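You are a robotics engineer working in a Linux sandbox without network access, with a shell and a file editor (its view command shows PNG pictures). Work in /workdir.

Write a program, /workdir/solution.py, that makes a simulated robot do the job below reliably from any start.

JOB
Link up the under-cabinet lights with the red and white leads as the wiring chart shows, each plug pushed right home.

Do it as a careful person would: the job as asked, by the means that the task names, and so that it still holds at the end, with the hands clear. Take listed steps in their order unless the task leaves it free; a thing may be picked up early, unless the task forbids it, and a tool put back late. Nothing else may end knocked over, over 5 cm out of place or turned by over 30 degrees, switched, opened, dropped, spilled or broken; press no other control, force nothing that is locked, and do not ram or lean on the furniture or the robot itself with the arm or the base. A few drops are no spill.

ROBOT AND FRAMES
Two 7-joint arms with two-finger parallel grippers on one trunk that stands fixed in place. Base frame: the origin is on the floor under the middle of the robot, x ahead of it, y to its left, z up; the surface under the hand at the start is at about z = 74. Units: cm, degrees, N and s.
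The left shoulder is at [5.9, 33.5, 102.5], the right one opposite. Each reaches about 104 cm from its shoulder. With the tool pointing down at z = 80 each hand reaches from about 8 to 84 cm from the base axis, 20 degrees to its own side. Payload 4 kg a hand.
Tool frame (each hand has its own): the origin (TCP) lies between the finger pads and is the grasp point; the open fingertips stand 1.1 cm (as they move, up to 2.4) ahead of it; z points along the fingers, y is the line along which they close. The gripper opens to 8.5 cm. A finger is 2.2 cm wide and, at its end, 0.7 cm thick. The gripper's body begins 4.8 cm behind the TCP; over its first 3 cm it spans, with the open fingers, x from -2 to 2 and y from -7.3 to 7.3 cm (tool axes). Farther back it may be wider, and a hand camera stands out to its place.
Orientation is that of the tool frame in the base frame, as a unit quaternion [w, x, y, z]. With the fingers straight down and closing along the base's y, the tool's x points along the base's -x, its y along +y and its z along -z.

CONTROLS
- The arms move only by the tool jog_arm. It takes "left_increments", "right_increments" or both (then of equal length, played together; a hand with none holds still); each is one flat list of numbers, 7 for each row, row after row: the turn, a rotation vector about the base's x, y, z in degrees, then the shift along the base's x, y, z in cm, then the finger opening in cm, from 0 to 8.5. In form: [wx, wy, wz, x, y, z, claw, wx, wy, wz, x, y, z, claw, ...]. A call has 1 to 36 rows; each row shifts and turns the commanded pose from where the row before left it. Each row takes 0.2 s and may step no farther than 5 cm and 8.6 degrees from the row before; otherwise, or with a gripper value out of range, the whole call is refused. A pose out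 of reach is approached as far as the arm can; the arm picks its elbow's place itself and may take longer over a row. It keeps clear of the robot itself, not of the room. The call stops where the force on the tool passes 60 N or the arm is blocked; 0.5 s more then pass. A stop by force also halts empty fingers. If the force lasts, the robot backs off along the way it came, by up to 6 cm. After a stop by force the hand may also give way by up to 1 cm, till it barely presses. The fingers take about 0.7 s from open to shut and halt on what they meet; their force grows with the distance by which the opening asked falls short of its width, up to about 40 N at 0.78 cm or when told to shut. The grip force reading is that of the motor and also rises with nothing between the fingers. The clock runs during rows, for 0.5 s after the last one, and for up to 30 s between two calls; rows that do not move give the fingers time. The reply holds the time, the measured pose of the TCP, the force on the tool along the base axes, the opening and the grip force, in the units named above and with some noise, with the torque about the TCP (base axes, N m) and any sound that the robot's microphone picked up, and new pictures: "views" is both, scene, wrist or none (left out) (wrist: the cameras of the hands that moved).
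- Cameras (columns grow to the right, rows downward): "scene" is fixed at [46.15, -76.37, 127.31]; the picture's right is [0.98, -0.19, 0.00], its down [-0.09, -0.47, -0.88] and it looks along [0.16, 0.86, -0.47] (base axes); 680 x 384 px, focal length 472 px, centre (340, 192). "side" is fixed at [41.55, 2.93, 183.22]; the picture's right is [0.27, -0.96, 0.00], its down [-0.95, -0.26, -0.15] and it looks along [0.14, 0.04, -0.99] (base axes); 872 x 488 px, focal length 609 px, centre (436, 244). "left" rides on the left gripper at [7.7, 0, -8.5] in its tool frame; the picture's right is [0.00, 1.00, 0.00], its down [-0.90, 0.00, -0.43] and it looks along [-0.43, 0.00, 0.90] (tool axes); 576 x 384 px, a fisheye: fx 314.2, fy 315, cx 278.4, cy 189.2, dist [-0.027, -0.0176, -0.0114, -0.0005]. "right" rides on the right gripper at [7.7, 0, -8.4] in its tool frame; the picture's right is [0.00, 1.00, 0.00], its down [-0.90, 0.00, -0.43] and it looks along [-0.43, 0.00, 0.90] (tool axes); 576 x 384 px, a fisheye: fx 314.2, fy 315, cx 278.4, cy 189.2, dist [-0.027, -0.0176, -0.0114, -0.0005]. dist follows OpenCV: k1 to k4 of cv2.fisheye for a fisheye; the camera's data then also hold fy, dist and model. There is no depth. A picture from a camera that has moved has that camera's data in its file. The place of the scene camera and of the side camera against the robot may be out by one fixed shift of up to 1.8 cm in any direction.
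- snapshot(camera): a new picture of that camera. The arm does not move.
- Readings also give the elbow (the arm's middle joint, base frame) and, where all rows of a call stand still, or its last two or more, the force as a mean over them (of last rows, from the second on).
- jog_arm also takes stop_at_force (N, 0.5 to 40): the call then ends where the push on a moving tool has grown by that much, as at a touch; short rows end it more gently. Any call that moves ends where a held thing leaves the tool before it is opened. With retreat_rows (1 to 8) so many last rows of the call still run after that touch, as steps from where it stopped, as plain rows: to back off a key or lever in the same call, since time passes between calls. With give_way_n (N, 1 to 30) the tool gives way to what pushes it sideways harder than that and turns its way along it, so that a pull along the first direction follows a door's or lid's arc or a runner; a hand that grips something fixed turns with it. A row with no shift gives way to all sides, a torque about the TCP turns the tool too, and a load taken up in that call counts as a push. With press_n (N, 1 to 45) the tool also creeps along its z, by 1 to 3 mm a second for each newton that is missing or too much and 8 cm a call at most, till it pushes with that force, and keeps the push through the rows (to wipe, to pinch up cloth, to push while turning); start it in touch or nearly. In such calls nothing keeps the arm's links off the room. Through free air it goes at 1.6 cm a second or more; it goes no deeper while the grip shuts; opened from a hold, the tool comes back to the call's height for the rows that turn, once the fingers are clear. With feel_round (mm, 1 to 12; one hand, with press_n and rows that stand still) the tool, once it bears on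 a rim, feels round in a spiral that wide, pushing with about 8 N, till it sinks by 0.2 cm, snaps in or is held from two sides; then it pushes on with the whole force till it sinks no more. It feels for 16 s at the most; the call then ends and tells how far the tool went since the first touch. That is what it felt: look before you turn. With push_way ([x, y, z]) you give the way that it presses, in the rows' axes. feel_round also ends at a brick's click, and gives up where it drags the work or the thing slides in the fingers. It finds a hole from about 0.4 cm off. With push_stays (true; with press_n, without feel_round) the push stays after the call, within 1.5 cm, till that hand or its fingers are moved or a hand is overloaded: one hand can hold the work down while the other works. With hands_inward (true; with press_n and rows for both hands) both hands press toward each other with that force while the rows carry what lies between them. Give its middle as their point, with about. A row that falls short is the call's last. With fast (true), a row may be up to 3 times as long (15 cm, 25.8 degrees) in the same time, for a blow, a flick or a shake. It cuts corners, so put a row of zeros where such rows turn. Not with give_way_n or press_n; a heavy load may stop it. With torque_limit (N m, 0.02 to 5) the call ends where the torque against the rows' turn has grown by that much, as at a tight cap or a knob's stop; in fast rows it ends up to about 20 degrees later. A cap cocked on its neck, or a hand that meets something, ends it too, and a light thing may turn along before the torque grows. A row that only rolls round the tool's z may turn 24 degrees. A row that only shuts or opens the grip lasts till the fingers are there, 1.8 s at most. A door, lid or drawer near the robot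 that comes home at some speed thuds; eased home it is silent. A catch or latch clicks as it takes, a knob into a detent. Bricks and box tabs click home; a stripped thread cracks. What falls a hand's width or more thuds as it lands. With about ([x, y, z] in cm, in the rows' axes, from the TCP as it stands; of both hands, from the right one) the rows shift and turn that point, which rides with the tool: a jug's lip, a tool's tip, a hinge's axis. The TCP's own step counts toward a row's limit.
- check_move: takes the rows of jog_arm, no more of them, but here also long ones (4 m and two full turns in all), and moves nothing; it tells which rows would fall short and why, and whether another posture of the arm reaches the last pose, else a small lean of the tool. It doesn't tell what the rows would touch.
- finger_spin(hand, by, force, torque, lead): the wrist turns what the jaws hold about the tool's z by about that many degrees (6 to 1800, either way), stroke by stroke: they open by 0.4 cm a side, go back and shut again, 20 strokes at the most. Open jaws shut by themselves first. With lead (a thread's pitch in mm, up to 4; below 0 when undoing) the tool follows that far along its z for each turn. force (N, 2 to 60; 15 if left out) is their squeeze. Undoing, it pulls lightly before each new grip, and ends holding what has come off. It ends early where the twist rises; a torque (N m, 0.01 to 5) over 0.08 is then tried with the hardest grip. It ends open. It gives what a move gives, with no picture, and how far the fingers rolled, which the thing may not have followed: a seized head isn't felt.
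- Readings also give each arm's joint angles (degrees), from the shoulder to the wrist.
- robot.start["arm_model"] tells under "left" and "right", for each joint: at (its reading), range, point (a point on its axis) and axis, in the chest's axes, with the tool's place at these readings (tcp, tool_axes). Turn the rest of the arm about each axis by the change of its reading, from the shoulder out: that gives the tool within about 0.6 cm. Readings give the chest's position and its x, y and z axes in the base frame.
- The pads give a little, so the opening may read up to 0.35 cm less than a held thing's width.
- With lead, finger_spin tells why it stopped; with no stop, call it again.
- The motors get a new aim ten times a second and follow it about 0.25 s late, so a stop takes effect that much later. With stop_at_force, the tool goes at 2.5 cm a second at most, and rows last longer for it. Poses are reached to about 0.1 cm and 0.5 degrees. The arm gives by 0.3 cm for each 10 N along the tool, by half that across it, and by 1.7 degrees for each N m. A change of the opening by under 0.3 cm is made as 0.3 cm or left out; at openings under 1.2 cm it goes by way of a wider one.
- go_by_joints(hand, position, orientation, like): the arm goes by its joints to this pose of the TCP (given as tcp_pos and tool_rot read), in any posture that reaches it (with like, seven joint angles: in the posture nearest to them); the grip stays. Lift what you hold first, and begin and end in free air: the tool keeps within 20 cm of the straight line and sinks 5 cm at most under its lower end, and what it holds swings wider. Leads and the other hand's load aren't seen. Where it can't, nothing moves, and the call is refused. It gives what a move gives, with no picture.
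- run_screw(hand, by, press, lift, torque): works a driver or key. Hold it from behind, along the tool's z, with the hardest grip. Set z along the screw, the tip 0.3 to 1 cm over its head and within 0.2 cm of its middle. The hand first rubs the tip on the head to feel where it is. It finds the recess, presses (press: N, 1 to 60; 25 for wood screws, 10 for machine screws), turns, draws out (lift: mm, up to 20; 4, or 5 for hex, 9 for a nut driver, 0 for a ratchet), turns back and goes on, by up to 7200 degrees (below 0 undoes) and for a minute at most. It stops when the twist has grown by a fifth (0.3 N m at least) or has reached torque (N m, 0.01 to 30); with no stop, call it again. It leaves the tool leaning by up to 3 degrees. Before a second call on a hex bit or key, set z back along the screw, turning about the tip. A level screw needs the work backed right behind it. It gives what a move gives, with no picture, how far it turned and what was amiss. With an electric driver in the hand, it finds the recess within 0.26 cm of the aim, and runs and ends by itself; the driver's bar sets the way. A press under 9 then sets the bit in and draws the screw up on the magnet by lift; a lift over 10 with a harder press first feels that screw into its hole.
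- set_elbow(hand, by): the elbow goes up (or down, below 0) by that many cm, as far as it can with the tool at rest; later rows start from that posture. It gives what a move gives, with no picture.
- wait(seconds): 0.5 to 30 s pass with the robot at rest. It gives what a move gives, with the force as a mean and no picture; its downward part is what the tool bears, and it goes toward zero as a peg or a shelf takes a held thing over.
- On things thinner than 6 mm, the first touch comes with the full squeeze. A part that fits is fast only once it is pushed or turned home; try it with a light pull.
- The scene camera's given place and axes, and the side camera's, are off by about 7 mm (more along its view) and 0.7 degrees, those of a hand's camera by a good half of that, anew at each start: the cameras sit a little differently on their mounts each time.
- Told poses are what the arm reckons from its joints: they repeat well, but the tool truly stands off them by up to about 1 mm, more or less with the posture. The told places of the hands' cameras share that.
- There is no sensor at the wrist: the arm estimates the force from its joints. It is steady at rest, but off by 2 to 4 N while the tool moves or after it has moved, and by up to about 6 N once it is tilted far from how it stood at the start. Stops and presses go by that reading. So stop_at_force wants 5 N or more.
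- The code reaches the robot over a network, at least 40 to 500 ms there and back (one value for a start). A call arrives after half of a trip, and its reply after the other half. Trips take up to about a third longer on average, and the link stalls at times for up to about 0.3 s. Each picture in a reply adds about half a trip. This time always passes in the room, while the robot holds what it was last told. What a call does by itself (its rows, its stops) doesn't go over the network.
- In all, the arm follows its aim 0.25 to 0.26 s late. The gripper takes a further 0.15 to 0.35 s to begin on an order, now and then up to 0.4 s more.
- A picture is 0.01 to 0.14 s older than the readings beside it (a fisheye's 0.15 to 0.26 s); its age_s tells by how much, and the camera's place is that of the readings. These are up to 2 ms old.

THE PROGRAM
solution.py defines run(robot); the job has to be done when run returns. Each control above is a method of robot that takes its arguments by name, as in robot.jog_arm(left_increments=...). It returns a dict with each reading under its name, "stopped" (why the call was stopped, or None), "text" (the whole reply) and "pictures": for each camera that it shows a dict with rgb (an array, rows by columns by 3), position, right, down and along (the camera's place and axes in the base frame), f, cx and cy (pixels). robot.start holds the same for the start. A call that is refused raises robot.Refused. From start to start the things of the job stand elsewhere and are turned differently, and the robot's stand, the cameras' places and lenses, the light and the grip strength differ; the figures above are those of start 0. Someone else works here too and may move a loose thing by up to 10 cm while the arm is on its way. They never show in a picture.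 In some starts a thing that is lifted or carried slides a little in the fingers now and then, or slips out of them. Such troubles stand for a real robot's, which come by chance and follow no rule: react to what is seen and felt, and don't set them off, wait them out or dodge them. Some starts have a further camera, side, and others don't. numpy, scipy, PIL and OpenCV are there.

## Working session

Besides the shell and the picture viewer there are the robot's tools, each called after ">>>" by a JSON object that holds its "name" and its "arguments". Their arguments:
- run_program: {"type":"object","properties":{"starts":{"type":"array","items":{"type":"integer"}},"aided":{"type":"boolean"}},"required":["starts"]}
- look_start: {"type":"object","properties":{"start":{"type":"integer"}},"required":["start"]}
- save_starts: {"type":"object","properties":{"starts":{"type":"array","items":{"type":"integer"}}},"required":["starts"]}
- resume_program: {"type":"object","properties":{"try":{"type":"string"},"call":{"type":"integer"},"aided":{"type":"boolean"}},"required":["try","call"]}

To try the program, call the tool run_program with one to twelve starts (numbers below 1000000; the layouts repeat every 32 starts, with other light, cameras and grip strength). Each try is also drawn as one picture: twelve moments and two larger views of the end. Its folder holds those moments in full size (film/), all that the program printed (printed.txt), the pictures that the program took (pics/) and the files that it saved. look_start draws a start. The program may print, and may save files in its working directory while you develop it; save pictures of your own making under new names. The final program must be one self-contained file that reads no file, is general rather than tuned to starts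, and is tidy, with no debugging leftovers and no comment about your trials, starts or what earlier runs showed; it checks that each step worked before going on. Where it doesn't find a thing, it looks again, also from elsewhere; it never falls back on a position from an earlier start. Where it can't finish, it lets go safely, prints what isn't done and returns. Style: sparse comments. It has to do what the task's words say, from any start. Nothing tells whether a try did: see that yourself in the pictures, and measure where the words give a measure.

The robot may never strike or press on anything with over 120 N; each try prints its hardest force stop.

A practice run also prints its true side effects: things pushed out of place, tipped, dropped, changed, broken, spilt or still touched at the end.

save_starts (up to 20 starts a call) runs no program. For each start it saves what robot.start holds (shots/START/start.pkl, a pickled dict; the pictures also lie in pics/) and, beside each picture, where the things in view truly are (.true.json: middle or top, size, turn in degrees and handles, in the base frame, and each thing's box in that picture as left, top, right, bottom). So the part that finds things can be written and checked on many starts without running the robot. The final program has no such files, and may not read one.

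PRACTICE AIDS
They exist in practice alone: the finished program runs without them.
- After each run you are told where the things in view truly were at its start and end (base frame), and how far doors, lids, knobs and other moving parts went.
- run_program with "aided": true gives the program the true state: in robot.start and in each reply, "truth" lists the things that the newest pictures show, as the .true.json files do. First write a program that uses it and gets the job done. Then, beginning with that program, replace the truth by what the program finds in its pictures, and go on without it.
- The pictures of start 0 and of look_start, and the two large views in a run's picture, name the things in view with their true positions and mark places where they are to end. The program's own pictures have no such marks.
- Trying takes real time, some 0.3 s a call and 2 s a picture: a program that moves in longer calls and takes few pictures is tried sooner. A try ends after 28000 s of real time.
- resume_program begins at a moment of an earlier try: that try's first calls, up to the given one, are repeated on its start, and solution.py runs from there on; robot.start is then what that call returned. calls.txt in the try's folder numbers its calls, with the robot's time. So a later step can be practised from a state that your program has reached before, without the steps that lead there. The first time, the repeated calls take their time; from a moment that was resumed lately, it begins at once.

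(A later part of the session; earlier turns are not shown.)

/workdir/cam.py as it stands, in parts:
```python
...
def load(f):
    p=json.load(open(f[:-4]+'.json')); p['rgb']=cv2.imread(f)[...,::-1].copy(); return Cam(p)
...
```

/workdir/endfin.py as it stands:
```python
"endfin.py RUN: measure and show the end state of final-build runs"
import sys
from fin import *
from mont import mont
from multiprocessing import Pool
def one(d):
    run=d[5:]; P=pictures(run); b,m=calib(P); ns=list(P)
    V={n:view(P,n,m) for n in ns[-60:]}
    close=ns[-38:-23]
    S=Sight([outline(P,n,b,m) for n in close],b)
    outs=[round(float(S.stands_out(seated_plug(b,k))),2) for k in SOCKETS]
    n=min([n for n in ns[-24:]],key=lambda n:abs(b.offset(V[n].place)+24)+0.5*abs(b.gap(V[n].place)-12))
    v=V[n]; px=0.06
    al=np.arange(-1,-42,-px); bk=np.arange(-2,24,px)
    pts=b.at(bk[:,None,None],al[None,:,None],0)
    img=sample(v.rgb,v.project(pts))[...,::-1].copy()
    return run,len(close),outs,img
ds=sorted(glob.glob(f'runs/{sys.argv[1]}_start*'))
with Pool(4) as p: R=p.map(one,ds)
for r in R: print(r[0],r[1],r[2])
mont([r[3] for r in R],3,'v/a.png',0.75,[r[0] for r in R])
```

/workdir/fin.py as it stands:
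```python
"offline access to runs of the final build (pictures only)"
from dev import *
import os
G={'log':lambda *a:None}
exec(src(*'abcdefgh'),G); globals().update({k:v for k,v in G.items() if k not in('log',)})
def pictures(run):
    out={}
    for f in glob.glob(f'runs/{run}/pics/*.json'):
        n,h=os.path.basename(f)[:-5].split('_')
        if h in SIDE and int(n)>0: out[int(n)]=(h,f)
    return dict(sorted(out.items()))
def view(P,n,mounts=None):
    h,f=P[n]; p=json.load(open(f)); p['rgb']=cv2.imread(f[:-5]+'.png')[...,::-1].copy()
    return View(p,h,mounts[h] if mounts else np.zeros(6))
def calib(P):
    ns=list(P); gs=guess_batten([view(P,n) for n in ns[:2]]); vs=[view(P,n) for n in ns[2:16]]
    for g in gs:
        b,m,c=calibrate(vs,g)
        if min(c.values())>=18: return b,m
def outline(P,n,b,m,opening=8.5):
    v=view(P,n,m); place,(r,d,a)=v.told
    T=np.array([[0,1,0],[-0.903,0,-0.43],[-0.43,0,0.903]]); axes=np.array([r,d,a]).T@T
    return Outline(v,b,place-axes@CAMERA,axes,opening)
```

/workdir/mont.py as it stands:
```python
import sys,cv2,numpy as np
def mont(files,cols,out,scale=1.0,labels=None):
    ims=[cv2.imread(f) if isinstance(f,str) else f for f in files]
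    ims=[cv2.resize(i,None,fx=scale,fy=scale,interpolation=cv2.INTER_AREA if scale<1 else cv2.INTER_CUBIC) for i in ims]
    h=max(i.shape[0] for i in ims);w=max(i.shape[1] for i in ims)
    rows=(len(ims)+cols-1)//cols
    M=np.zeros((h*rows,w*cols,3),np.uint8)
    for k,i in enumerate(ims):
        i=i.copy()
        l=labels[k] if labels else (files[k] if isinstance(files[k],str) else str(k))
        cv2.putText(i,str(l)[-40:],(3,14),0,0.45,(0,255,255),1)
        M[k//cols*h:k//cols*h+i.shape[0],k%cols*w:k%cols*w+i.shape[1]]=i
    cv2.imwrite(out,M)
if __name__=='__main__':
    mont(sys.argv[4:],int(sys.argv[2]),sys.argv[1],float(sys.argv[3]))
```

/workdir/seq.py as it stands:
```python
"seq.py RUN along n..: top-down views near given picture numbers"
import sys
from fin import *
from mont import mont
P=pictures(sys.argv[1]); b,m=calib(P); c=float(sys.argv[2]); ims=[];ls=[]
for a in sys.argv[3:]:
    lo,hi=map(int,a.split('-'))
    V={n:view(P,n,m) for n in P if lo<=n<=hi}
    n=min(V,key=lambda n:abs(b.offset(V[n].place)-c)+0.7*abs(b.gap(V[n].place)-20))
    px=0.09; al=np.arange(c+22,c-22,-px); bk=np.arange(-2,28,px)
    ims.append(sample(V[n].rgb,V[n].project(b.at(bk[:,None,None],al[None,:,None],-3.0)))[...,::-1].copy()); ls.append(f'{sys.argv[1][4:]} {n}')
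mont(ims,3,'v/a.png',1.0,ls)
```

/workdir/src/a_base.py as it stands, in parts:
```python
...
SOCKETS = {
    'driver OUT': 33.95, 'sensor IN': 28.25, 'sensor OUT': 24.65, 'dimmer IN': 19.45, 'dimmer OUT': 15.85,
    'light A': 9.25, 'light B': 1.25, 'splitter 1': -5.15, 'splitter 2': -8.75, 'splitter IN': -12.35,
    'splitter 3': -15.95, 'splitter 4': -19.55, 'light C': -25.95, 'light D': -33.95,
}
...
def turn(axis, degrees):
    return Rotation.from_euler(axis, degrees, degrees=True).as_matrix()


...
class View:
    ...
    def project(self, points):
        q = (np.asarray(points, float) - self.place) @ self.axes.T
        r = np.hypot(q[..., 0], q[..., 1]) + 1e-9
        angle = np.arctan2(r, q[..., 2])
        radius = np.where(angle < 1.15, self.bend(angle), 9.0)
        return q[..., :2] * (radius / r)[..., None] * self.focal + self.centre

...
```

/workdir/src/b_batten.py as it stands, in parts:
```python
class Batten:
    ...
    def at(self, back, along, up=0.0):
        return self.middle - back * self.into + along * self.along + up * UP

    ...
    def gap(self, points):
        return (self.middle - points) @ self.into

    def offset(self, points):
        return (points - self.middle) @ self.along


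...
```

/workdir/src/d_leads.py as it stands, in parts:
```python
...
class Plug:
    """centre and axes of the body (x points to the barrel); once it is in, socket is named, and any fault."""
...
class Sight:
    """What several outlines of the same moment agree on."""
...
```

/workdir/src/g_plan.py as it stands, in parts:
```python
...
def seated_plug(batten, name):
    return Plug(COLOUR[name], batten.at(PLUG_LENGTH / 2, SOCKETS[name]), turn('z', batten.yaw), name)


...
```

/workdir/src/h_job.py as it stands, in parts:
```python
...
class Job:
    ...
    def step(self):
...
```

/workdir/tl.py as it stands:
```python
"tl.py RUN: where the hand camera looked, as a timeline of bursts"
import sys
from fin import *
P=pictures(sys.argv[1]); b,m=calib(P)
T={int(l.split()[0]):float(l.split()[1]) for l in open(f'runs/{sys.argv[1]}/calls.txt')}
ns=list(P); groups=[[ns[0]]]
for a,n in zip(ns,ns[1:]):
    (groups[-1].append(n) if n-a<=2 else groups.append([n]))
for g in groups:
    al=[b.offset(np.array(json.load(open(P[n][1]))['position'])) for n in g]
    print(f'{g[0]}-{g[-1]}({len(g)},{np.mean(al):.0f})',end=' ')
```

>>> {"name": "run_program", "arguments": {"starts": [244,245,246,247,248,249,250,251,252,253]}}

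```text
start 244: the program ran to its end; ended at 2121 s after 760 calls; force stops 0; side effects: none; picture: runs/032_start244/film.png
truly, at the start (base frame, cm): link lead middle [55.6, 35.5, 74.4]; barrel plug middle [63.9, 43.6, 74.6], turned -58.0 degrees; barrel plug middle [65.8, 39.1, 74.6], turned -59.0 degrees; link lead middle [55.1, 32.5, 74.4]; barrel plug middle [66.3, 30.6, 74.7], turned -108.0 degrees; barrel plug middle [64.2, 26.3, 74.6], turned -109.0 degrees; link lead middle [47.4, 8.8, 74.3]; barrel plug middle [58.5, 8.3, 74.6], turned -105.0 degrees; barrel plug middle [57.3, 3.7, 74.7], turned -105.0 degrees; link lead middle [55.9, 3.1, 74.2]; barrel plug middle [67.0, 2.1, 74.6], turned -107.0 degrees; barrel plug middle [65.6, -2.5, 74.6], turned -108.0 degrees; link lead middle [52.0, -14.2, 74.3]; barrel plug middle [62.3, -9.5, 74.6], turned -75.0 degrees; barrel plug middle [62.6, -12.0, 74.6], turned -68.0 degrees; link lead middle [55.1, -19.5, 74.3]
truly, at the end (base frame, cm): link lead middle [60.6, 31.5, 76.0]; barrel plug middle [71.4, 34.5, 78.1], turned -90.0 degrees; barrel plug middle [71.3, 28.8, 78.1], turned -90.0 degrees; link lead middle [60.6, 22.5, 76.1]; barrel plug middle [71.4, 25.2, 78.1], turned -90.0 degrees; barrel plug middle [71.4, 20.0, 78.1], turned -90.0 degrees; link lead middle [63.6, 2.5, 77.1]; barrel plug middle [71.4, 16.4, 78.1], turned -90.0 degrees; barrel plug middle [71.4, -11.8, 78.1], turned -90.0 degrees; link lead middle [61.1, 2.5, 76.0]; barrel plug middle [71.4, 9.8, 78.1], turned -90.0 degrees; barrel plug middle [71.4, -4.6, 78.1], turned -90.0 degrees; link lead middle [61.2, -5.3, 76.0]; barrel plug middle [71.4, 1.8, 78.1], turned -91.0 degrees; barrel plug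 middle [71.4, -8.2, 78.1], turned -90.0 degrees; link lead middle [61.9, -16.8, 76.2]
All seven leads are plugged in as the chart shows.

start 245: the program ran to its end; ended at 1215 s after 436 calls; force stops 0; side effects: none; picture: runs/032_start245/film.png
truly, at the start (base frame, cm): link lead middle [46.0, 36.0, 74.2]; barrel plug middle [57.8, 34.5, 74.6], turned -102.0 degrees; barrel plug middle [55.2, 31.3, 74.6], turned -101.0 degrees; link lead middle [50.2, 27.9, 74.2]; barrel plug middle [60.9, 25.1, 74.6], turned -113.0 degrees; barrel plug middle [59.0, 20.8, 74.6], turned -118.0 degrees; link lead middle [47.9, 7.1, 74.2]; barrel plug middle [58.8, 9.6, 74.6], turned -90.0 degrees; barrel plug middle [58.8, 4.8, 74.6], turned -90.0 degrees; link lead middle [51.7, -1.2, 74.2]; barrel plug middle [63.0, -1.2, 74.6], turned -103.0 degrees; barrel plug middle [61.9, -5.9, 74.6], turned -103.0 degrees; link lead middle [51.9, -12.5, 74.2]; barrel plug middle [63.0, -11.4, 74.6], turned -97.0 degrees; barrel plug middle [62.5, -16.2, 74.6], turned -97.0 degrees; link lead middle [48.8, -23.4, 74.2]
truly, at the end (base frame, cm): link lead middle [60.6, 26.4, 76.1]; barrel plug middle [71.3, 29.5, 78.1], turned -90.0 degrees; barrel plug middle [71.4, 23.8, 78.1], turned -90.0 degrees; link lead middle [60.6, 17.7, 76.1]; barrel plug middle [71.4, 20.2, 78.1], turned -90.0 degrees; barrel plug middle [71.4, 15.0, 78.1], turned -90.0 degrees; link lead middle [63.7, -2.6, 77.0]; barrel plug middle [71.4, 11.4, 78.1], turned -90.0 degrees; barrel plug middle [71.4, -16.8, 78.1], turned -90.0 degrees; link lead middle [61.1, -2.4, 76.0]; barrel plug middle [71.4, 4.8, 78.1], turned -90.0 degrees; barrel plug middle [71.4, -9.6,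 78.1], turned -90.0 degrees; link lead middle [60.8, -8.0, 75.9]; barrel plug middle [71.4, -3.2, 78.1], turned -90.0 degrees; barrel plug middle [71.4, -13.2, 78.1], turned -90.0 degrees; link lead middle [60.8, -25.3, 76.0]
All seven leads are plugged in as the chart shows.

start 246: the program ran to its end; ended at 1345 s after 470 calls; force stops 0; side effects: none; picture: runs/032_start246/film.png
truly, at the start (base frame, cm): link lead middle [52.7, 49.5, 74.2]; barrel plug middle [63.7, 47.1, 74.6], turned -115.0 degrees; barrel plug middle [61.7, 42.7, 74.6], turned -115.0 degrees; link lead middle [48.8, 33.9, 74.2]; barrel plug middle [59.8, 36.0, 74.6], turned -91.0 degrees; barrel plug middle [59.6, 31.2, 74.6], turned -91.0 degrees; link lead middle [54.7, 28.5, 74.2]; barrel plug middle [66.3, 28.5, 74.6], turned -116.0 degrees; barrel plug middle [64.2, 24.2, 74.6], turned -116.0 degrees; link lead middle [53.4, 13.0, 74.2]; barrel plug middle [64.5, 12.2, 74.6], turned -106.0 degrees; barrel plug middle [63.2, 7.6, 74.6], turned -106.0 degrees; link lead middle [51.5, -2.2, 74.2]; barrel plug middle [61.7, 2.9, 74.6], turned -73.0 degrees; barrel plug middle [62.5, -1.5, 74.6], turned -77.0 degrees; link lead middle [52.5, -7.9, 74.4]
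truly, at the end (base frame, cm): link lead middle [60.6, 41.4, 76.1]; barrel plug middle [71.4, 44.5, 78.1], turned -90.0 degrees; barrel plug middle [71.3, 38.8, 78.1], turned -90.0 degrees; link lead middle [60.6, 32.9, 76.0]; barrel plug middle [71.4, 35.2, 78.1], turned -90.0 degrees; barrel plug middle [71.3, 30.0, 78.0], turned -90.0 degrees; link lead middle [63.7, 12.2, 77.0]; barrel plug middle [71.3, 26.4, 78.1], turned -90.0 degrees; barrel plug middle [71.4, -1.8, 78.1], turned -91.0 degrees; link lead middle [61.1, 12.4, 76.0]; barrel plug middle [71.4, 19.8, 78.1], turned -90.0 degrees; barrel plug middle [71.4, 5.4, 78.1], turned -90.0 degrees; link lead middle [60.8, 6.9, 75.9]; barrel plug middle [71.4, 11.8, 78.1], turned -90.0 degrees; barrel plug middle [71.4, 1.8, 78.1], turned -90.0 degrees; link lead middle [60.8, -10.3, 76.0]
All seven leads are plugged in as the chart shows.

start 247: the program ran to its end; ended at 1318 s after 486 calls; force stops 0; side effects: none; picture: runs/032_start247/film.png
truly, at the start (base frame, cm): link lead middle [47.6, 27.2, 74.2]; barrel plug middle [58.0, 31.4, 74.6], turned -80.0 degrees; barrel plug middle [58.8, 26.7, 74.6], turned -80.0 degrees; link lead middle [51.6, 19.6, 74.2]; barrel plug middle [62.6, 21.7, 74.6], turned -92.0 degrees; barrel plug middle [62.4, 16.9, 74.6], turned -92.0 degrees; link lead middle [48.5, 3.5, 74.4]; barrel plug middle [57.4, 10.3, 74.6], turned -65.0 degrees; barrel plug middle [59.5, 6.0, 74.7], turned -64.0 degrees; link lead middle [52.9, 1.4, 74.2]; barrel plug middle [64.2, 0.7, 74.6], turned -107.0 degrees; barrel plug middle [62.8, -3.9, 74.6], turned -105.0 degrees; link lead middle [51.1, -14.1, 74.2]; barrel plug middle [60.7, -8.2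, 74.6], turned -71.0 degrees; barrel plug middle [62.2, -12.8, 74.6], turned -71.0 degrees; link lead middle [54.4, -28.5, 74.2]
truly, at the end (base frame, cm): link lead middle [60.6, 26.5, 76.1]; barrel plug middle [71.4, 29.5, 78.1], turned -91.0 degrees; barrel plug middle [71.4, 23.8, 78.1], turned -90.0 degrees; link lead middle [60.6, 17.4, 76.0]; barrel plug middle [71.3, 20.2, 78.1], turned -90.0 degrees; barrel plug middle [71.4, 15.0, 78.1], turned -90.0 degrees; link lead middle [63.7, -2.7, 77.0]; barrel plug middle [71.4, 11.4, 78.1], turned -90.0 degrees; barrel plug middle [71.4, -16.8, 78.1], turned -90.0 degrees; link lead middle [61.0, -7.8, 76.0]; barrel plug middle [71.4, -3.2, 78.1], turned -90.0 degrees; barrel plug middle [71.4, -13.1, 78.1], turned -91.0 degrees; link lead middle [61.2, -3.8, 76.2]; barrel plug middle [71.4, 4.8, 78.1], turned -89.0 degrees; barrel plug middle [71.4, -9.6, 78.1], turned -90.0 degrees; link lead middle [60.8, -25.4, 76.0]
All seven leads are plugged in as the chart shows.

start 248: the program ran to its end; ended at 1431 s after 528 calls; force stops 0; side effects: none; picture: runs/032_start248/film.png
truly, at the start (base frame, cm): link lead middle [48.9, 31.7, 74.2]; barrel plug middle [56.8, 39.7, 74.6], turned -57.0 degrees; barrel plug middle [59.4, 35.6, 74.6], turned -57.0 degrees; link lead middle [54.4, 25.7, 74.3]; barrel plug middle [65.7, 28.8, 74.6], turned -84.0 degrees; barrel plug middle [64.9, 24.1, 74.6], turned -87.0 degrees; link lead middle [52.2, 19.6, 74.3]; barrel plug middle [63.2, 18.2, 74.6], turned -107.0 degrees; barrel plug middle [61.9, 13.6, 74.6], turned -111.0 degrees; link lead middle [50.5, 7.6, 74.2]; barrel plug middle [61.7, 8.0, 74.6], turned -100.0 degrees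; barrel plug middle [60.8, 3.3, 74.6], turned -100.0 degrees; link lead middle [55.1, -4.6, 74.2]; barrel plug middle [66.3, -3.4, 74.6], turned -96.0 degrees; barrel plug middle [65.8, -8.2, 74.6], turned -96.0 degrees; link lead middle [51.8, -23.1, 74.2]
truly, at the end (base frame, cm): link lead middle [60.6, 31.4, 76.0]; barrel plug middle [71.4, 34.5, 78.1], turned -90.0 degrees; barrel plug middle [71.4, 28.8, 78.1], turned -90.0 degrees; link lead middle [60.7, 22.6, 76.1]; barrel plug middle [71.4, 25.2, 78.1], turned -90.0 degrees; barrel plug middle [71.4, 20.0, 78.1], turned -90.0 degrees; link lead middle [63.6, 3.2, 76.9]; barrel plug middle [71.4, 16.4, 78.1], turned -90.0 degrees; barrel plug middle [71.3, -11.7, 78.1], turned -93.0 degrees; link lead middle [61.1, 2.6, 76.0]; barrel plug middle [71.4, 9.8, 78.1], turned -90.0 degrees; barrel plug middle [71.4, -4.6, 78.1], turned -90.0 degrees; link lead middle [60.8, -3.3, 75.9]; barrel plug middle [71.4, 1.8, 78.1], turned -90.0 degrees; barrel plug middle [71.4, -8.2, 78.1], turned -90.0 degrees; link lead middle [60.8, -20.5, 76.0]
All seven leads are plugged in as the chart shows.

start 249: the program ran to its end; ended at 1691 s after 643 calls; force stops 0; side effects: none; picture: runs/032_start249/film.png
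truly, at the start (base frame, cm): link lead middle [56.3, 42.4, 74.2]; barrel plug middle [67.2, 39.7, 74.6], turned -116.0 degrees; barrel plug middle [65.0, 35.4, 74.6], turned -116.0 degrees; link lead middle [57.0, 26.2, 74.2]; barrel plug middle [67.9, 28.8, 74.6], turned -89.0 degrees; barrel plug middle [68.0, 24.0, 74.6], turned -89.0 degrees; link lead middle [54.9, 16.1, 74.2]; barrel plug middle [65.1, 20.6, 74.6], turned -79.0 degrees; barrel plug middle [66.1, 15.9, 74.6], turned -79.0 degrees; link lead middle [51.0, -0.4, 74.2]; barrel plug middle [61.2, 4.2, 74.6], turned -78.0 degrees; barrel plug middle [62.2, -0.5, 74.6], turned -78.0 degrees; link lead middle [55.3, -13.9, 74.3]; barrel plug middle [65.4, -9.0, 74.6], turned -77.0 degrees; barrel plug middle [66.6, -13.7, 74.6], turned -77.0 degrees; link lead middle [46.5, -20.0, 74.2]
truly, at the end (base frame, cm): link lead middle [60.6, 31.5, 76.0]; barrel plug middle [71.4, 34.5, 78.1], turned -90.0 degrees; barrel plug middle [71.4, 28.8, 78.1], turned -90.0 degrees; link lead middle [60.6, 22.3, 76.1]; barrel plug middle [71.4, 25.2, 78.1], turned -90.0 degrees; barrel plug middle [71.4, 20.0, 78.1], turned -90.0 degrees; link lead middle [63.7, 2.4, 76.9]; barrel plug middle [71.4, 16.4, 78.1], turned -90.0 degrees; barrel plug middle [71.4, -11.8, 78.1], turned -91.0 degrees; link lead middle [61.1, 2.5, 75.9]; barrel plug middle [71.4, 9.8, 78.1], turned -90.0 degrees; barrel plug middle [71.3, -4.6, 78.1], turned -90.0 degrees; link lead middle [60.8, -3.5, 75.9]; barrel plug middle [71.4, 1.8, 78.1], turned -90.0 degrees; barrel plug middle [71.4, -8.2, 78.1], turned -90.0 degrees; link lead middle [60.8, -20.3, 76.1]
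All seven leads are plugged in as the chart shows.

start 250: the program ran to its end; ended at 1327 s after 474 calls; force stops 0; side effects: none; picture: runs/032_start250/film.png
truly, at the start (base frame, cm): link lead middle [55.5, 33.3, 74.2]; barrel plug middle [64.3, 40.2, 74.6], turned -64.0 degrees; barrel plug middle [66.4, 35.9, 74.6], turned -64.0 degrees; link lead middle [46.9, 24.9, 74.2]; barrel plug middle [58.1, 26.2, 74.6], turned -96.0 degrees; barrel plug middle [57.6, 21.4, 74.6], turned -96.0 degrees; link lead middle [49.7, 14.5, 74.3]; barrel plug middle [61.0, 13.7, 74.6], turned -107.0 degrees; barrel plug middle [59.1, 8.3, 74.7], turned -108.0 degrees; link lead middle [56.6, 8.1, 74.2]; barrel plug middle [67.3, 11.6, 74.6], turned -87.0 degrees; barrel plug middle [67.7, 6.8, 74.6], turned -86.0 degrees; link lead middle [56.2, -9.5, 74.2]; barrel plug middle [66.4, -4.7, 74.6], turned -77.0 degrees; barrel plug middle [67.4, -9.4, 74.6], turned -77.0 degrees; link lead middle [44.8, -19.6, 74.2]
truly, at the end (base frame, cm): link lead middle [60.6, 31.4, 76.0]; barrel plug middle [71.4, 34.5, 78.1], turned -90.0 degrees; barrel plug middle [71.3, 28.8, 78.1], turned -90.0 degrees; link lead middle [60.6, 22.8, 76.1]; barrel plug middle [71.4, 25.2, 78.1], turned -90.0 degrees; barrel plug middle [71.4, 20.0, 78.1], turned -90.0 degrees; link lead middle [63.7, 2.4, 76.9]; barrel plug middle [71.4, 16.4, 78.1], turned -89.0 degrees; barrel plug middle [71.4, -11.7, 78.1], turned -91.0 degrees; link lead middle [61.1, 2.5, 76.0]; barrel plug middle [71.4, 9.8, 78.1], turned -90.0 degrees; barrel plug middle [71.4, -4.6, 78.1], turned -90.0 degrees; link lead middle [60.8, -3.3, 75.9]; barrel plug middle [71.4, 1.8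, 78.1], turned -90.0 degrees; barrel plug middle [71.4, -8.2, 78.1], turned -90.0 degrees; link lead middle [60.8, -20.2, 76.0]
All seven leads are plugged in as the chart shows.

start 251: the program ran to its end; ended at 1190 s after 428 calls; force stops 0; side effects: none; picture: runs/032_start251/film.png
truly, at the start (base frame, cm): link lead middle [47.8, 30.7, 74.2]; barrel plug middle [56.3, 38.0, 74.6], turned -61.0 degrees; barrel plug middle [58.6, 33.8, 74.6], turned -61.0 degrees; link lead middle [55.0, 31.2, 74.7]; barrel plug middle [65.6, 28.2, 74.6], turned -118.0 degrees; barrel plug middle [63.3, 24.0, 74.6], turned -118.0 degrees; link lead middle [57.1, 14.0, 74.2]; barrel plug middle [67.8, 17.0, 74.6], turned -87.0 degrees; barrel plug middle [68.1, 12.2, 74.6], turned -87.0 degrees; link lead middle [55.3, 5.2, 74.2]; barrel plug middle [66.5, 5.0, 74.6], turned -104.0 degrees; barrel plug middle [65.4, 0.3, 74.6], turned -104.0 degrees; link lead middle [53.2, -7.8, 74.2]; barrel plug middle [64.3, -8.8, 74.6], turned -107.0 degrees; barrel plug middle [62.9, -13.3, 74.6], turned -107.0 degrees; link lead middle [52.5, -25.0, 74.2]
truly, at the end (base frame, cm): link lead middle [60.6, 31.4, 76.1]; barrel plug middle [71.4, 34.5, 78.1], turned -90.0 degrees; barrel plug middle [71.4, 28.8, 78.1], turned -90.0 degrees; link lead middle [60.7, 22.4, 76.3]; barrel plug middle [71.4, 25.2, 78.1], turned -90.0 degrees; barrel plug middle [71.4, 20.0, 78.1], turned -90.0 degrees; link lead middle [63.7, 2.3, 77.0]; barrel plug middle [71.4, 16.4, 78.1], turned -90.0 degrees; barrel plug middle [71.4, -11.8, 78.1], turned -89.0 degrees; link lead middle [61.1, 2.7, 76.0]; barrel plug middle [71.4, 9.8, 78.1], turned -90.0 degrees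; barrel plug middle [71.4, -4.6, 78.1], turned -90.0 degrees; link lead middle [60.8, -3.1, 76.0]; barrel plug middle [71.4, 1.8, 78.1], turned -90.0 degrees; barrel plug middle [71.4, -8.2, 78.1], turned -90.0 degrees; link lead middle [60.8, -20.5, 76.0]
All seven leads are plugged in as the chart shows.

start 252: the program ran to its end; ended at 4676 s after 1696 calls; force stops 0; side effects: none; picture: runs/032_start252/film.png
truly, at the start (base frame, cm): link lead middle [56.3, 26.6, 74.2]; barrel plug middle [66.3, 31.7, 74.6], turned -75.0 degrees; barrel plug middle [67.5, 27.0, 74.6], turned -75.0 degrees; link lead middle [55.1, 18.6, 74.2]; barrel plug middle [66.3, 18.7, 74.6], turned -102.0 degrees; barrel plug middle [65.4, 14.0, 74.6], turned -102.0 degrees; link lead middle [50.4, 1.2, 74.2]; barrel plug middle [59.7, 7.5, 74.6], turned -68.0 degrees; barrel plug middle [61.4, 3.1, 74.6], turned -68.0 degrees; link lead middle [51.3, -10.2, 74.2]; barrel plug middle [62.3, -7.8, 74.6], turned -90.0 degrees; barrel plug middle [62.3, -12.6, 74.6], turned -90.0 degrees; link lead middle [49.7, -21.3, 74.2]; barrel plug middle [60.6, -18.5, 74.6], turned -88.0 degrees; barrel plug middle [60.8, -23.3, 74.6], turned -88.0 degrees; link lead middle [47.2, -31.0, 74.2]
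truly, at the end (base frame, cm): link lead middle [60.6, 21.5, 76.0]; barrel plug middle [71.3, 24.5, 78.1], turned -90.0 degrees; barrel plug middle [71.4, 18.8, 78.1], turned -90.0 degrees; link lead middle [60.6, 12.4, 76.1]; barrel plug middle [71.4, 15.2, 78.1], turned -90.0 degrees; barrel plug middle [71.4, 10.0, 78.1], turned -90.0 degrees; link lead middle [63.7, -7.6, 76.7]; barrel plug middle [71.4, 6.4, 78.1], turned -89.0 degrees; barrel plug middle [71.4, -21.7, 78.1], turned -91.0 degrees; link lead middle [61.1, -7.4, 75.8]; barrel plug middle [71.4, -0.2, 78.1], turned -90.0 degrees; barrel plug middle [71.4, -14.6, 78.1], turned -91.0 degrees; link lead middle [60.7, -13.1, 76.1]; barrel plug middle [71.4, -8.2, 78.1], turned -90.0 degrees; barrel plug middle [71.4, -18.2, 78.1], turned -90.0 degrees; link lead middle [61.1, -35.9, 76.0]
All seven leads are plugged in as the chart shows.

start 253: the program ran to its end; ended at 1279 s after 477 calls; force stops 0; side effects: none; picture: runs/032_start253/film.png
truly, at the start (base frame, cm): link lead middle [51.1, 49.7, 74.2]; barrel plug middle [62.2, 48.2, 74.6], turned -110.0 degrees; barrel plug middle [60.6, 43.7, 74.6], turned -110.0 degrees; link lead middle [56.3, 26.1, 74.4]; barrel plug middle [65.3, 32.8, 74.6], turned -70.0 degrees; barrel plug middle [67.1, 28.5, 74.7], turned -60.0 degrees; link lead middle [57.5, 24.7, 74.3]; barrel plug middle [67.8, 20.4, 74.6], turned -126.0 degrees; barrel plug middle [65.0, 16.5, 74.6], turned -125.0 degrees; link lead middle [53.2, 8.4, 74.2]; barrel plug middle [64.3, 7.8, 74.6], turned -106.0 degrees; barrel plug middle [63.0, 3.2, 74.6], turned -106.0 degrees; link lead middle [52.0, -4.3, 74.2]; barrel plug middle [63.0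, -2.2, 74.6], turned -92.0 degrees; barrel plug middle [62.9, -7.0, 74.6], turned -92.0 degrees; link lead middle [53.7, -11.3, 74.2]
truly, at the end (base frame, cm): link lead middle [64.2, 31.5, 77.2]; barrel plug middle [71.4, 39.5, 78.1], turned -90.0 degrees; barrel plug middle [71.4, 33.8, 78.1], turned -90.0 degrees; link lead middle [62.9, 22.8, 76.1]; barrel plug middle [71.4, 30.2, 78.1], turned -90.0 degrees; barrel plug middle [71.4, 25.0, 78.1], turned -90.0 degrees; link lead middle [63.8, 7.9, 77.0]; barrel plug middle [71.4, 21.4, 78.1], turned -90.0 degrees; barrel plug middle [71.4, -6.8, 78.1], turned -89.0 degrees; link lead middle [61.1, 7.6, 76.0]; barrel plug middle [71.4, 14.8, 78.1], turned -90.0 degrees; barrel plug middle [71.4, 0.4, 78.1], turned -90.0 degrees; link lead middle [60.8, 1.9, 76.0]; barrel plug middle [71.4, 6.8, 78.1], turned -90.0 degrees; barrel plug middle [71.4, -3.2, 78.1], turned -90.0 degrees; link lead middle [60.8, -15.3, 76.0]
All seven leads are plugged in as the chart shows.
```

```bash
cd /workdir && sed -i 's/0.5\*abs(b.gap(V\[n\].place)-12)/0.9*abs(b.gap(V[n].place)-20)/; s/mont(\[r\[3\] for r in R\],3,.v\/a.png.,0.75/mont([r[3] for r in R],4,"v\/a.png",0.55/' endfin.py && python endfin.py 032; for s in 252 244 249; do echo $s; python tl.py 032_start$s; echo; done
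```

```text
032_start244 15 [0.05, 0.07, 0.05, 0.05, 0.07, 0.02, 0.1, -0.0, 0.02, 0.02, -0.05, -0.03, -0.05, -0.03]
032_start245 15 [-0.0, -0.0, -0.0, -0.13, -0.1, -0.18, -0.15, -0.18, -0.1, -0.1, -0.13, -0.15, -0.1, -0.08]
032_start246 15 [-0.0, 0.02, 0.02, 0.02, 0.02, -0.05, -0.08, -0.05, -0.0, 0.05, -0.08, -0.1, -0.03, -0.05]
032_start247 15 [0.1, 0.05, 0.07, 0.02, 0.02, 0.02, 0.05, 0.07, 0.05, 0.12, 0.05, 0.07, 0.05, 0.05]
032_start248 15 [-0.0, -0.0, -0.0, -0.0, -0.03, -0.1, -0.05, -0.08, -0.08, 0.02, -0.03, -0.03, -0.03, -0.05]
032_start249 15 [0.05, 0.02, 0.02, -0.03, -0.05, -0.13, -0.15, -0.13, -0.1, -0.1, -0.1, -0.13, -0.1, -0.18]
032_start250 15 [-0.0, -0.0, -0.03, -0.0, -0.0, -0.08, 0.02, 0.02, -0.03, 0.07, 0.05, 0.05, 0.02, 0.02]
032_start251 15 [0.02, 0.05, 0.05, 0.05, 0.02, -0.05, 0.02, -0.03, 0.02, 0.07, 0.05, 0.02, 0.02, 0.05]
032_start252 15 [0.07, 0.05, 0.02, 0.05, -0.0, -0.0, -0.05, -0.05, -0.05, -0.03, -0.1, -0.1, -0.05, -0.15]
032_start253 15 [-0.0, -0.03, 0.02, 0.05, 0.02, -0.05, -0.05, -0.03, -0.0, 0.02, -0.08, -0.08, -0.03, -0.08]
252
1-2(2,9) 6-15(7,20) 18-27(7,-16) 30-40(8,38) 43-72(21,-15) 88-109(17,-8) 125-131(5,13) 134-134(1,9) 150-176(22,14) 190-197(6,24) 211-228(15,29) 242-248(6,36) 262-277(14,37) 293-299(6,-23) 313-330(16,-21) 344-350(6,-9) 364-382(17,-13) 396-402(6,-27) 415-842(391,-7) 845-1593(694,-7) 1603-1675(68,-8) 1683-1723(37,-8) 1739-1779(38,0) 
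244
1-2(2,-1) 5-14(7,19) 17-60(30,-4) 64-71(6,-24) 89-113(19,-18) 129-135(6,-32) 152-172(18,-23) 175-175(1,-29) 190-197(6,27) 211-232(19,25) 246-250(5,39) 253-253(1,33) 267-287(19,29) 302-309(6,-10) 326-342(14,-7) 357-363(6,9) 377-394(14,8) 408-415(6,-2) 430-447(15,1) 450-457(7,-4) 465-481(14,3) 495-502(6,-26) 512-518(6,-16) 528-535(6,-19) 545-551(6,-34) 562-569(6,20) 579-585(6,25) 595-602(6,29) 612-618(6,34) 629-634(5,2) 637-637(1,1) 648-654(6,-8) 665-671(6,16) 683-689(6,-12) 699-705(6,-5) 716-740(21,1) 752-775(21,-10) 785-790(6,-27) 793-826(32,5) 
249
1-2(2,-1) 5-13(7,19) 16-39(17,-26) 42-59(14,24) 62-68(5,-4) 86-101(13,-17) 104-111(6,3) 128-135(6,-10) 151-173(19,-17) 188-195(6,15) 210-286(66,4) 289-289(1,3) 305-311(6,-32) 325-394(61,-8) 408-415(6,24) 428-444(15,29) 457-464(6,36) 477-492(14,36) 506-510(5,-9) 513-522(9,-15) 530-570(37,-8) 580-586(6,-10) 599-614(14,-19) 627-650(21,10) 661-702(38,0) 
```

View /workdir/v/a.png

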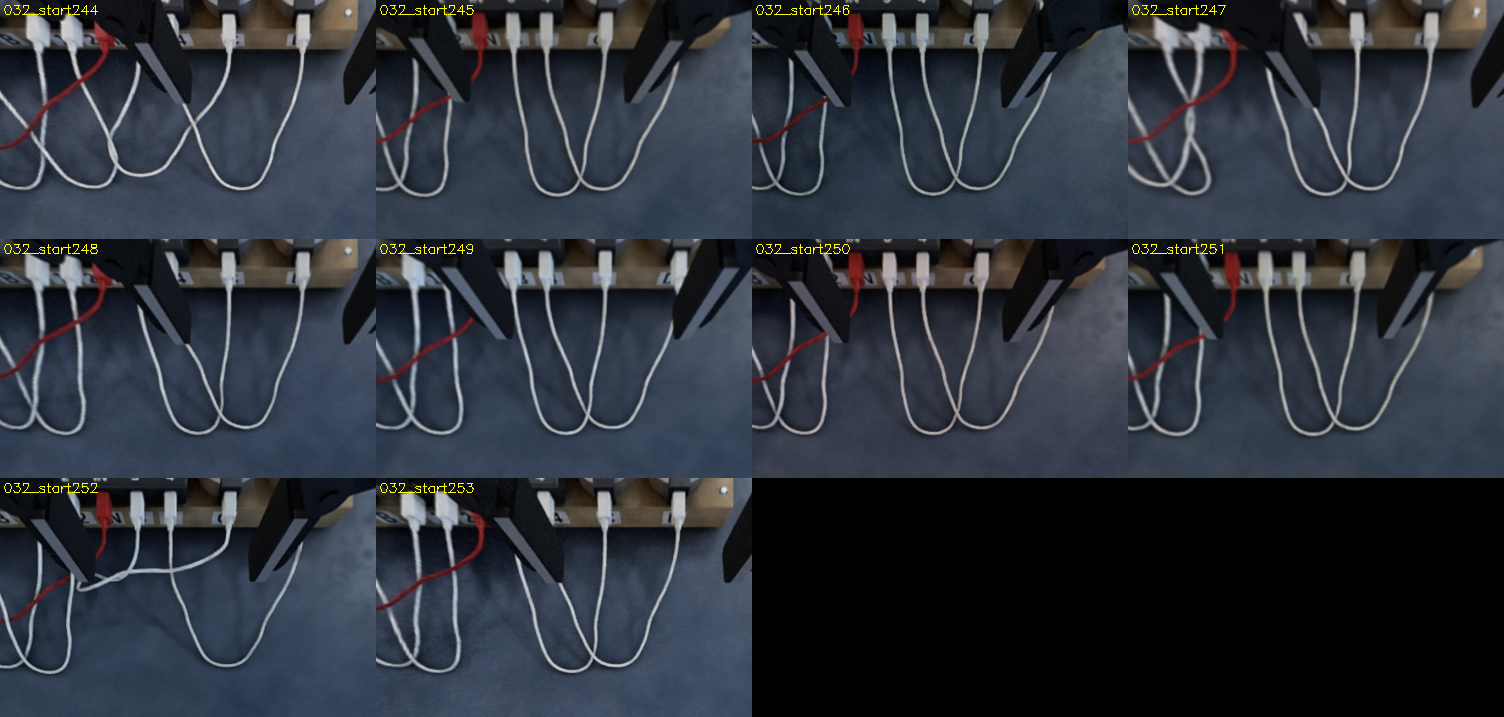

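```bash
cd /workdir && python seq.py 032_start252 -15 364-382 415-440 500-530 810-842 845-875 1560-1593 1603-1630 1683-1710 1739-1779
```

```text
(no output)
```

View /workdir/v/a.png

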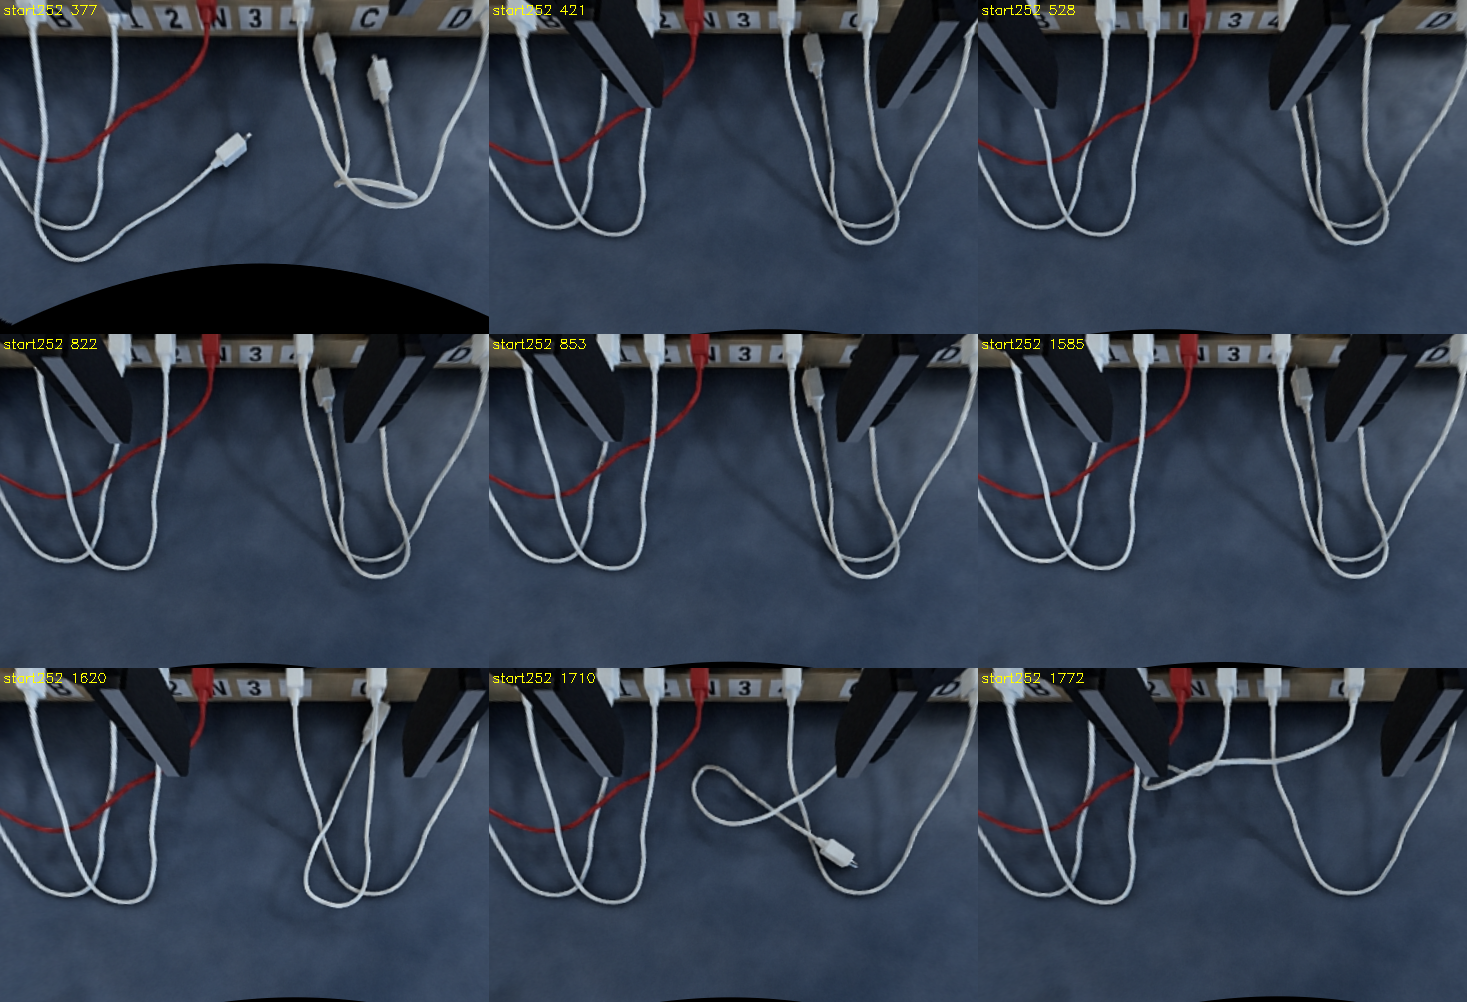

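```bash
cd /workdir && cat > t34.py <<'E'
from fin import *
P=pictures('032_start252'); b,m=calib(P)
ns=[n for n in P if 415<=n<=1593]
st={n:np.array(json.load(open(P[n][1]))['position']) for n in ns}
h={n:st[n][2]-b.table for n in ns}
# inspect pictures are 22 high; survey 23/25/26
runs=[];
for n in ns:
    k='i' if abs(h[n]-22)<0.5 else 's' if h[n]>22 else 't'
    if runs and runs[-1][0]==k: runs[-1][1].append(n)
    else: runs.append([k,[n]])
print(' '.join(f'{k}{len(v)}@{v[0]}' for k,v in runs))
import pickle; pickle.dump(runs,open('/tmp/r252.pk','wb'))
E
python t34.py
```

```text
s8@415 i5@424 s31@430 i5@464 s31@470 i5@503 s54@509 i5@569 s54@575 i5@634 s31@640 i5@673 s31@679 i5@712 s31@718 i5@751 s31@757 i5@790 s31@796 i5@829 s31@835 i5@868 s54@874 i5@933 s54@939 i5@997 s31@1003 i5@1036 s54@1042 i5@1100 s31@1106 i5@1138 s31@1145 i5@1177 s54@1183 i5@1241 s54@1247 i5@1305 s31@1311 i5@1344 s31@1350 i5@1382 s31@1388 i5@1421 s54@1427 i5@1485 s31@1491 i5@1523 s31@1529 i5@1562 s23@1568 t1@1593
```

```bash
cd /workdir && cat > t35.py <<'E'
"replay the search rounds of 032_start252 from its pictures"
import fin,sys
from fin import *
def show(*a):
    if not str(a[0]).startswith(('SIGHT','STEP','  trace')): print(*[np.round(x,2).tolist() if isinstance(x,(np.ndarray,float,np.floating)) else x for x in a],flush=True)
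G['log']=show; G['snapshot']=G['save']=lambda j:''
P=pictures('032_start252'); b,m=calib(P)
ns=iter([n for n in P if 415<=n<=1593])
j=Job.__new__(Job); j.arms={}; j.batten=b; j.table=b.table; j.surveys=0; j.reviews=0
j.seated={k:seated_plug(b,k) for k in SOCKETS if k!='splitter 3'}
def look(st):
    use=[next(ns) for _ in st]; print('-- look',len(use),use[0]); j.sight=Sight([outline(P,n,b,m) for n in use],b)
j.look=look
p=Plug('white',np.array(b.at(2.7,-21.2,0.65-4.1)),turn('z',5)); j.loose=[p]
p.mate=j.seated['light C']; p.mate.mate=p; p.trust=p.mate.trust=50
def stop(name):
    def f(*a): print('==>',name); sys.exit()
    return f
j.connect=stop('connect'); j.reel_in=lambda e:print('==> reel_in',len(e.cord))
for k in range(int(sys.argv[1])):
    j.step(); print('LOOSE',[(id(p)%9973,np.round([b.gap(p.centre),b.offset(p.centre),p.centre[2]-b.table,p.yaw],1).tolist(),p.misses) for p in j.loose])
E
timeout 560 python t35.py 4
```

```text
-- look 8 415
found [('w', 70.23, -31.59, 0.65, 10.62, 0.23)] gone 1 loose 1  doubtful []
pairs [(70.2, -31.6, 1, 99), (71.4, -35.3, 0, 99)]
-- look 5 424
found [] gone 0 loose 1  doubtful []
-- look 23 430
found [('w', 70.25, -31.6, 0.65, 12.08, 0.26)] gone 0 loose 1  doubtful []
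pairs []
pairs [(70.2, -31.6, 1, 99), (71.4, -35.3, 0, 99)]
LOOSE [(2410, [2.4, -22.2, 0.7, 12.1], 1)]
-- look 8 455
found [('w', 70.32, -31.55, 0.65, 12.01, 0.29)] gone 0 loose 1  doubtful []
pairs [(70.3, -31.5, 1, 99), (71.4, -35.3, 0, 99)]
-- look 5 464
found [] gone 1 loose 0 TALLY doubtful []
-- look 23 470
found [('w', 70.43, -31.57, 0.65, 11.71, 0.22)] gone 0 loose 1  doubtful []
pairs []
pairs [(70.4, -31.6, 1, 99), (71.4, -35.3, 0, 99)]
LOOSE [(9387, [2.2, -22.2, 0.7, 11.7], 0)]
-- look 8 495
found [('w', 70.27, -31.6, 0.71, 13.03, 0.22)] gone 0 loose 1  doubtful []
pairs [(70.3, -31.6, 1, 99), (71.4, -35.3, 0, 99)]
-- look 5 503
found [] gone 1 loose 0 TALLY doubtful []
-- look 23 509
found [] gone 0 loose 0 TALLY doubtful []
-- look 23 535
found [('w', 70.38, -31.55, 0.65, 11.69, 0.23)] gone 0 loose 1  doubtful []
pairs []
pairs [(70.4, -31.6, 1, 99), (71.4, -35.3, 0, 99)]
LOOSE [(9003, [2.3, -22.2, 0.7, 11.7], 0)]
-- look 8 560
found [('w', 70.29, -31.58, 0.65, 13.43, 0.16)] gone 0 loose 1  doubtful []
pairs [(70.3, -31.6, 1, 99), (71.4, -35.3, 0, 99)]
-- look 5 569
found [] gone 1 loose 0 TALLY doubtful []
-- look 23 575
found [] gone 0 loose 0 TALLY doubtful []
-- look 23 601
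found [('w', 70.25, -31.57, 0.65, 11.35, 0.22)] gone 0 loose 1  doubtful []
pairs []
pairs [(70.3, -31.6, 1, 99), (71.4, -35.3, 0, 99)]
LOOSE [(4011, [2.4, -22.2, 0.7, 11.3], 0)]
```

```bash
cd /workdir && cat > t36.py <<'E'
from fin import *
from mont import mont
P=pictures('032_start252'); b,m=calib(P)
c=np.array([70.3,-31.57,b.table+0.65]); ims=[];ms=[]
for n in [n for n in P if 464<=n<=469][:5]+[459]:
    o=outline(P,n,b,m); u=o.view.project(c).astype(int); r=45
    rgb=np.pad(o.view.rgb,((r,r),(r,r),(0,0)))[u[1]:u[1]+2*r,u[0]:u[0]+2*r]
    mp=np.pad(o.maps,((2*r,2*r),(2*r,2*r),(0,0)))[2*u[1]:2*u[1]+4*r,2*u[0]:2*u[0]+4*r]
    ims.append(cv2.resize(rgb[...,::-1],None,fx=2,fy=2)); ms.append(np.dstack([mp[...,1]//3,mp[...,3],mp[...,3]]))
    print(n,'plug',o.view.rgb[u[1],u[0]],'brightest',np.percentile(o.view.rgb[...,1],99.8),'dark',cv2.erode(o.view.rgb[...,0],np.ones((8,8)))[u[1],u[0]+8],'ground',np.median(rgb[15:-15,15:-15,0]))
mont(ims+ms,6,'v/a.png',1.3,['']*12)
E
python t36.py
```

```text
464 plug [102 110 114] brightest 204.0 dark 11 ground 32.0
465 plug [ 93  99 103] brightest 225.0 dark 3 ground 22.0
466 plug [ 99 104 106] brightest 218.0 dark 20 ground 19.0
467 plug [91 97 99] brightest 212.0 dark 14 ground 25.5
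468 plug [80 82 82] brightest 217.0 dark 83 ground 32.0
459 plug [92 97 99] brightest 189.0 dark 3 ground 24.0
```

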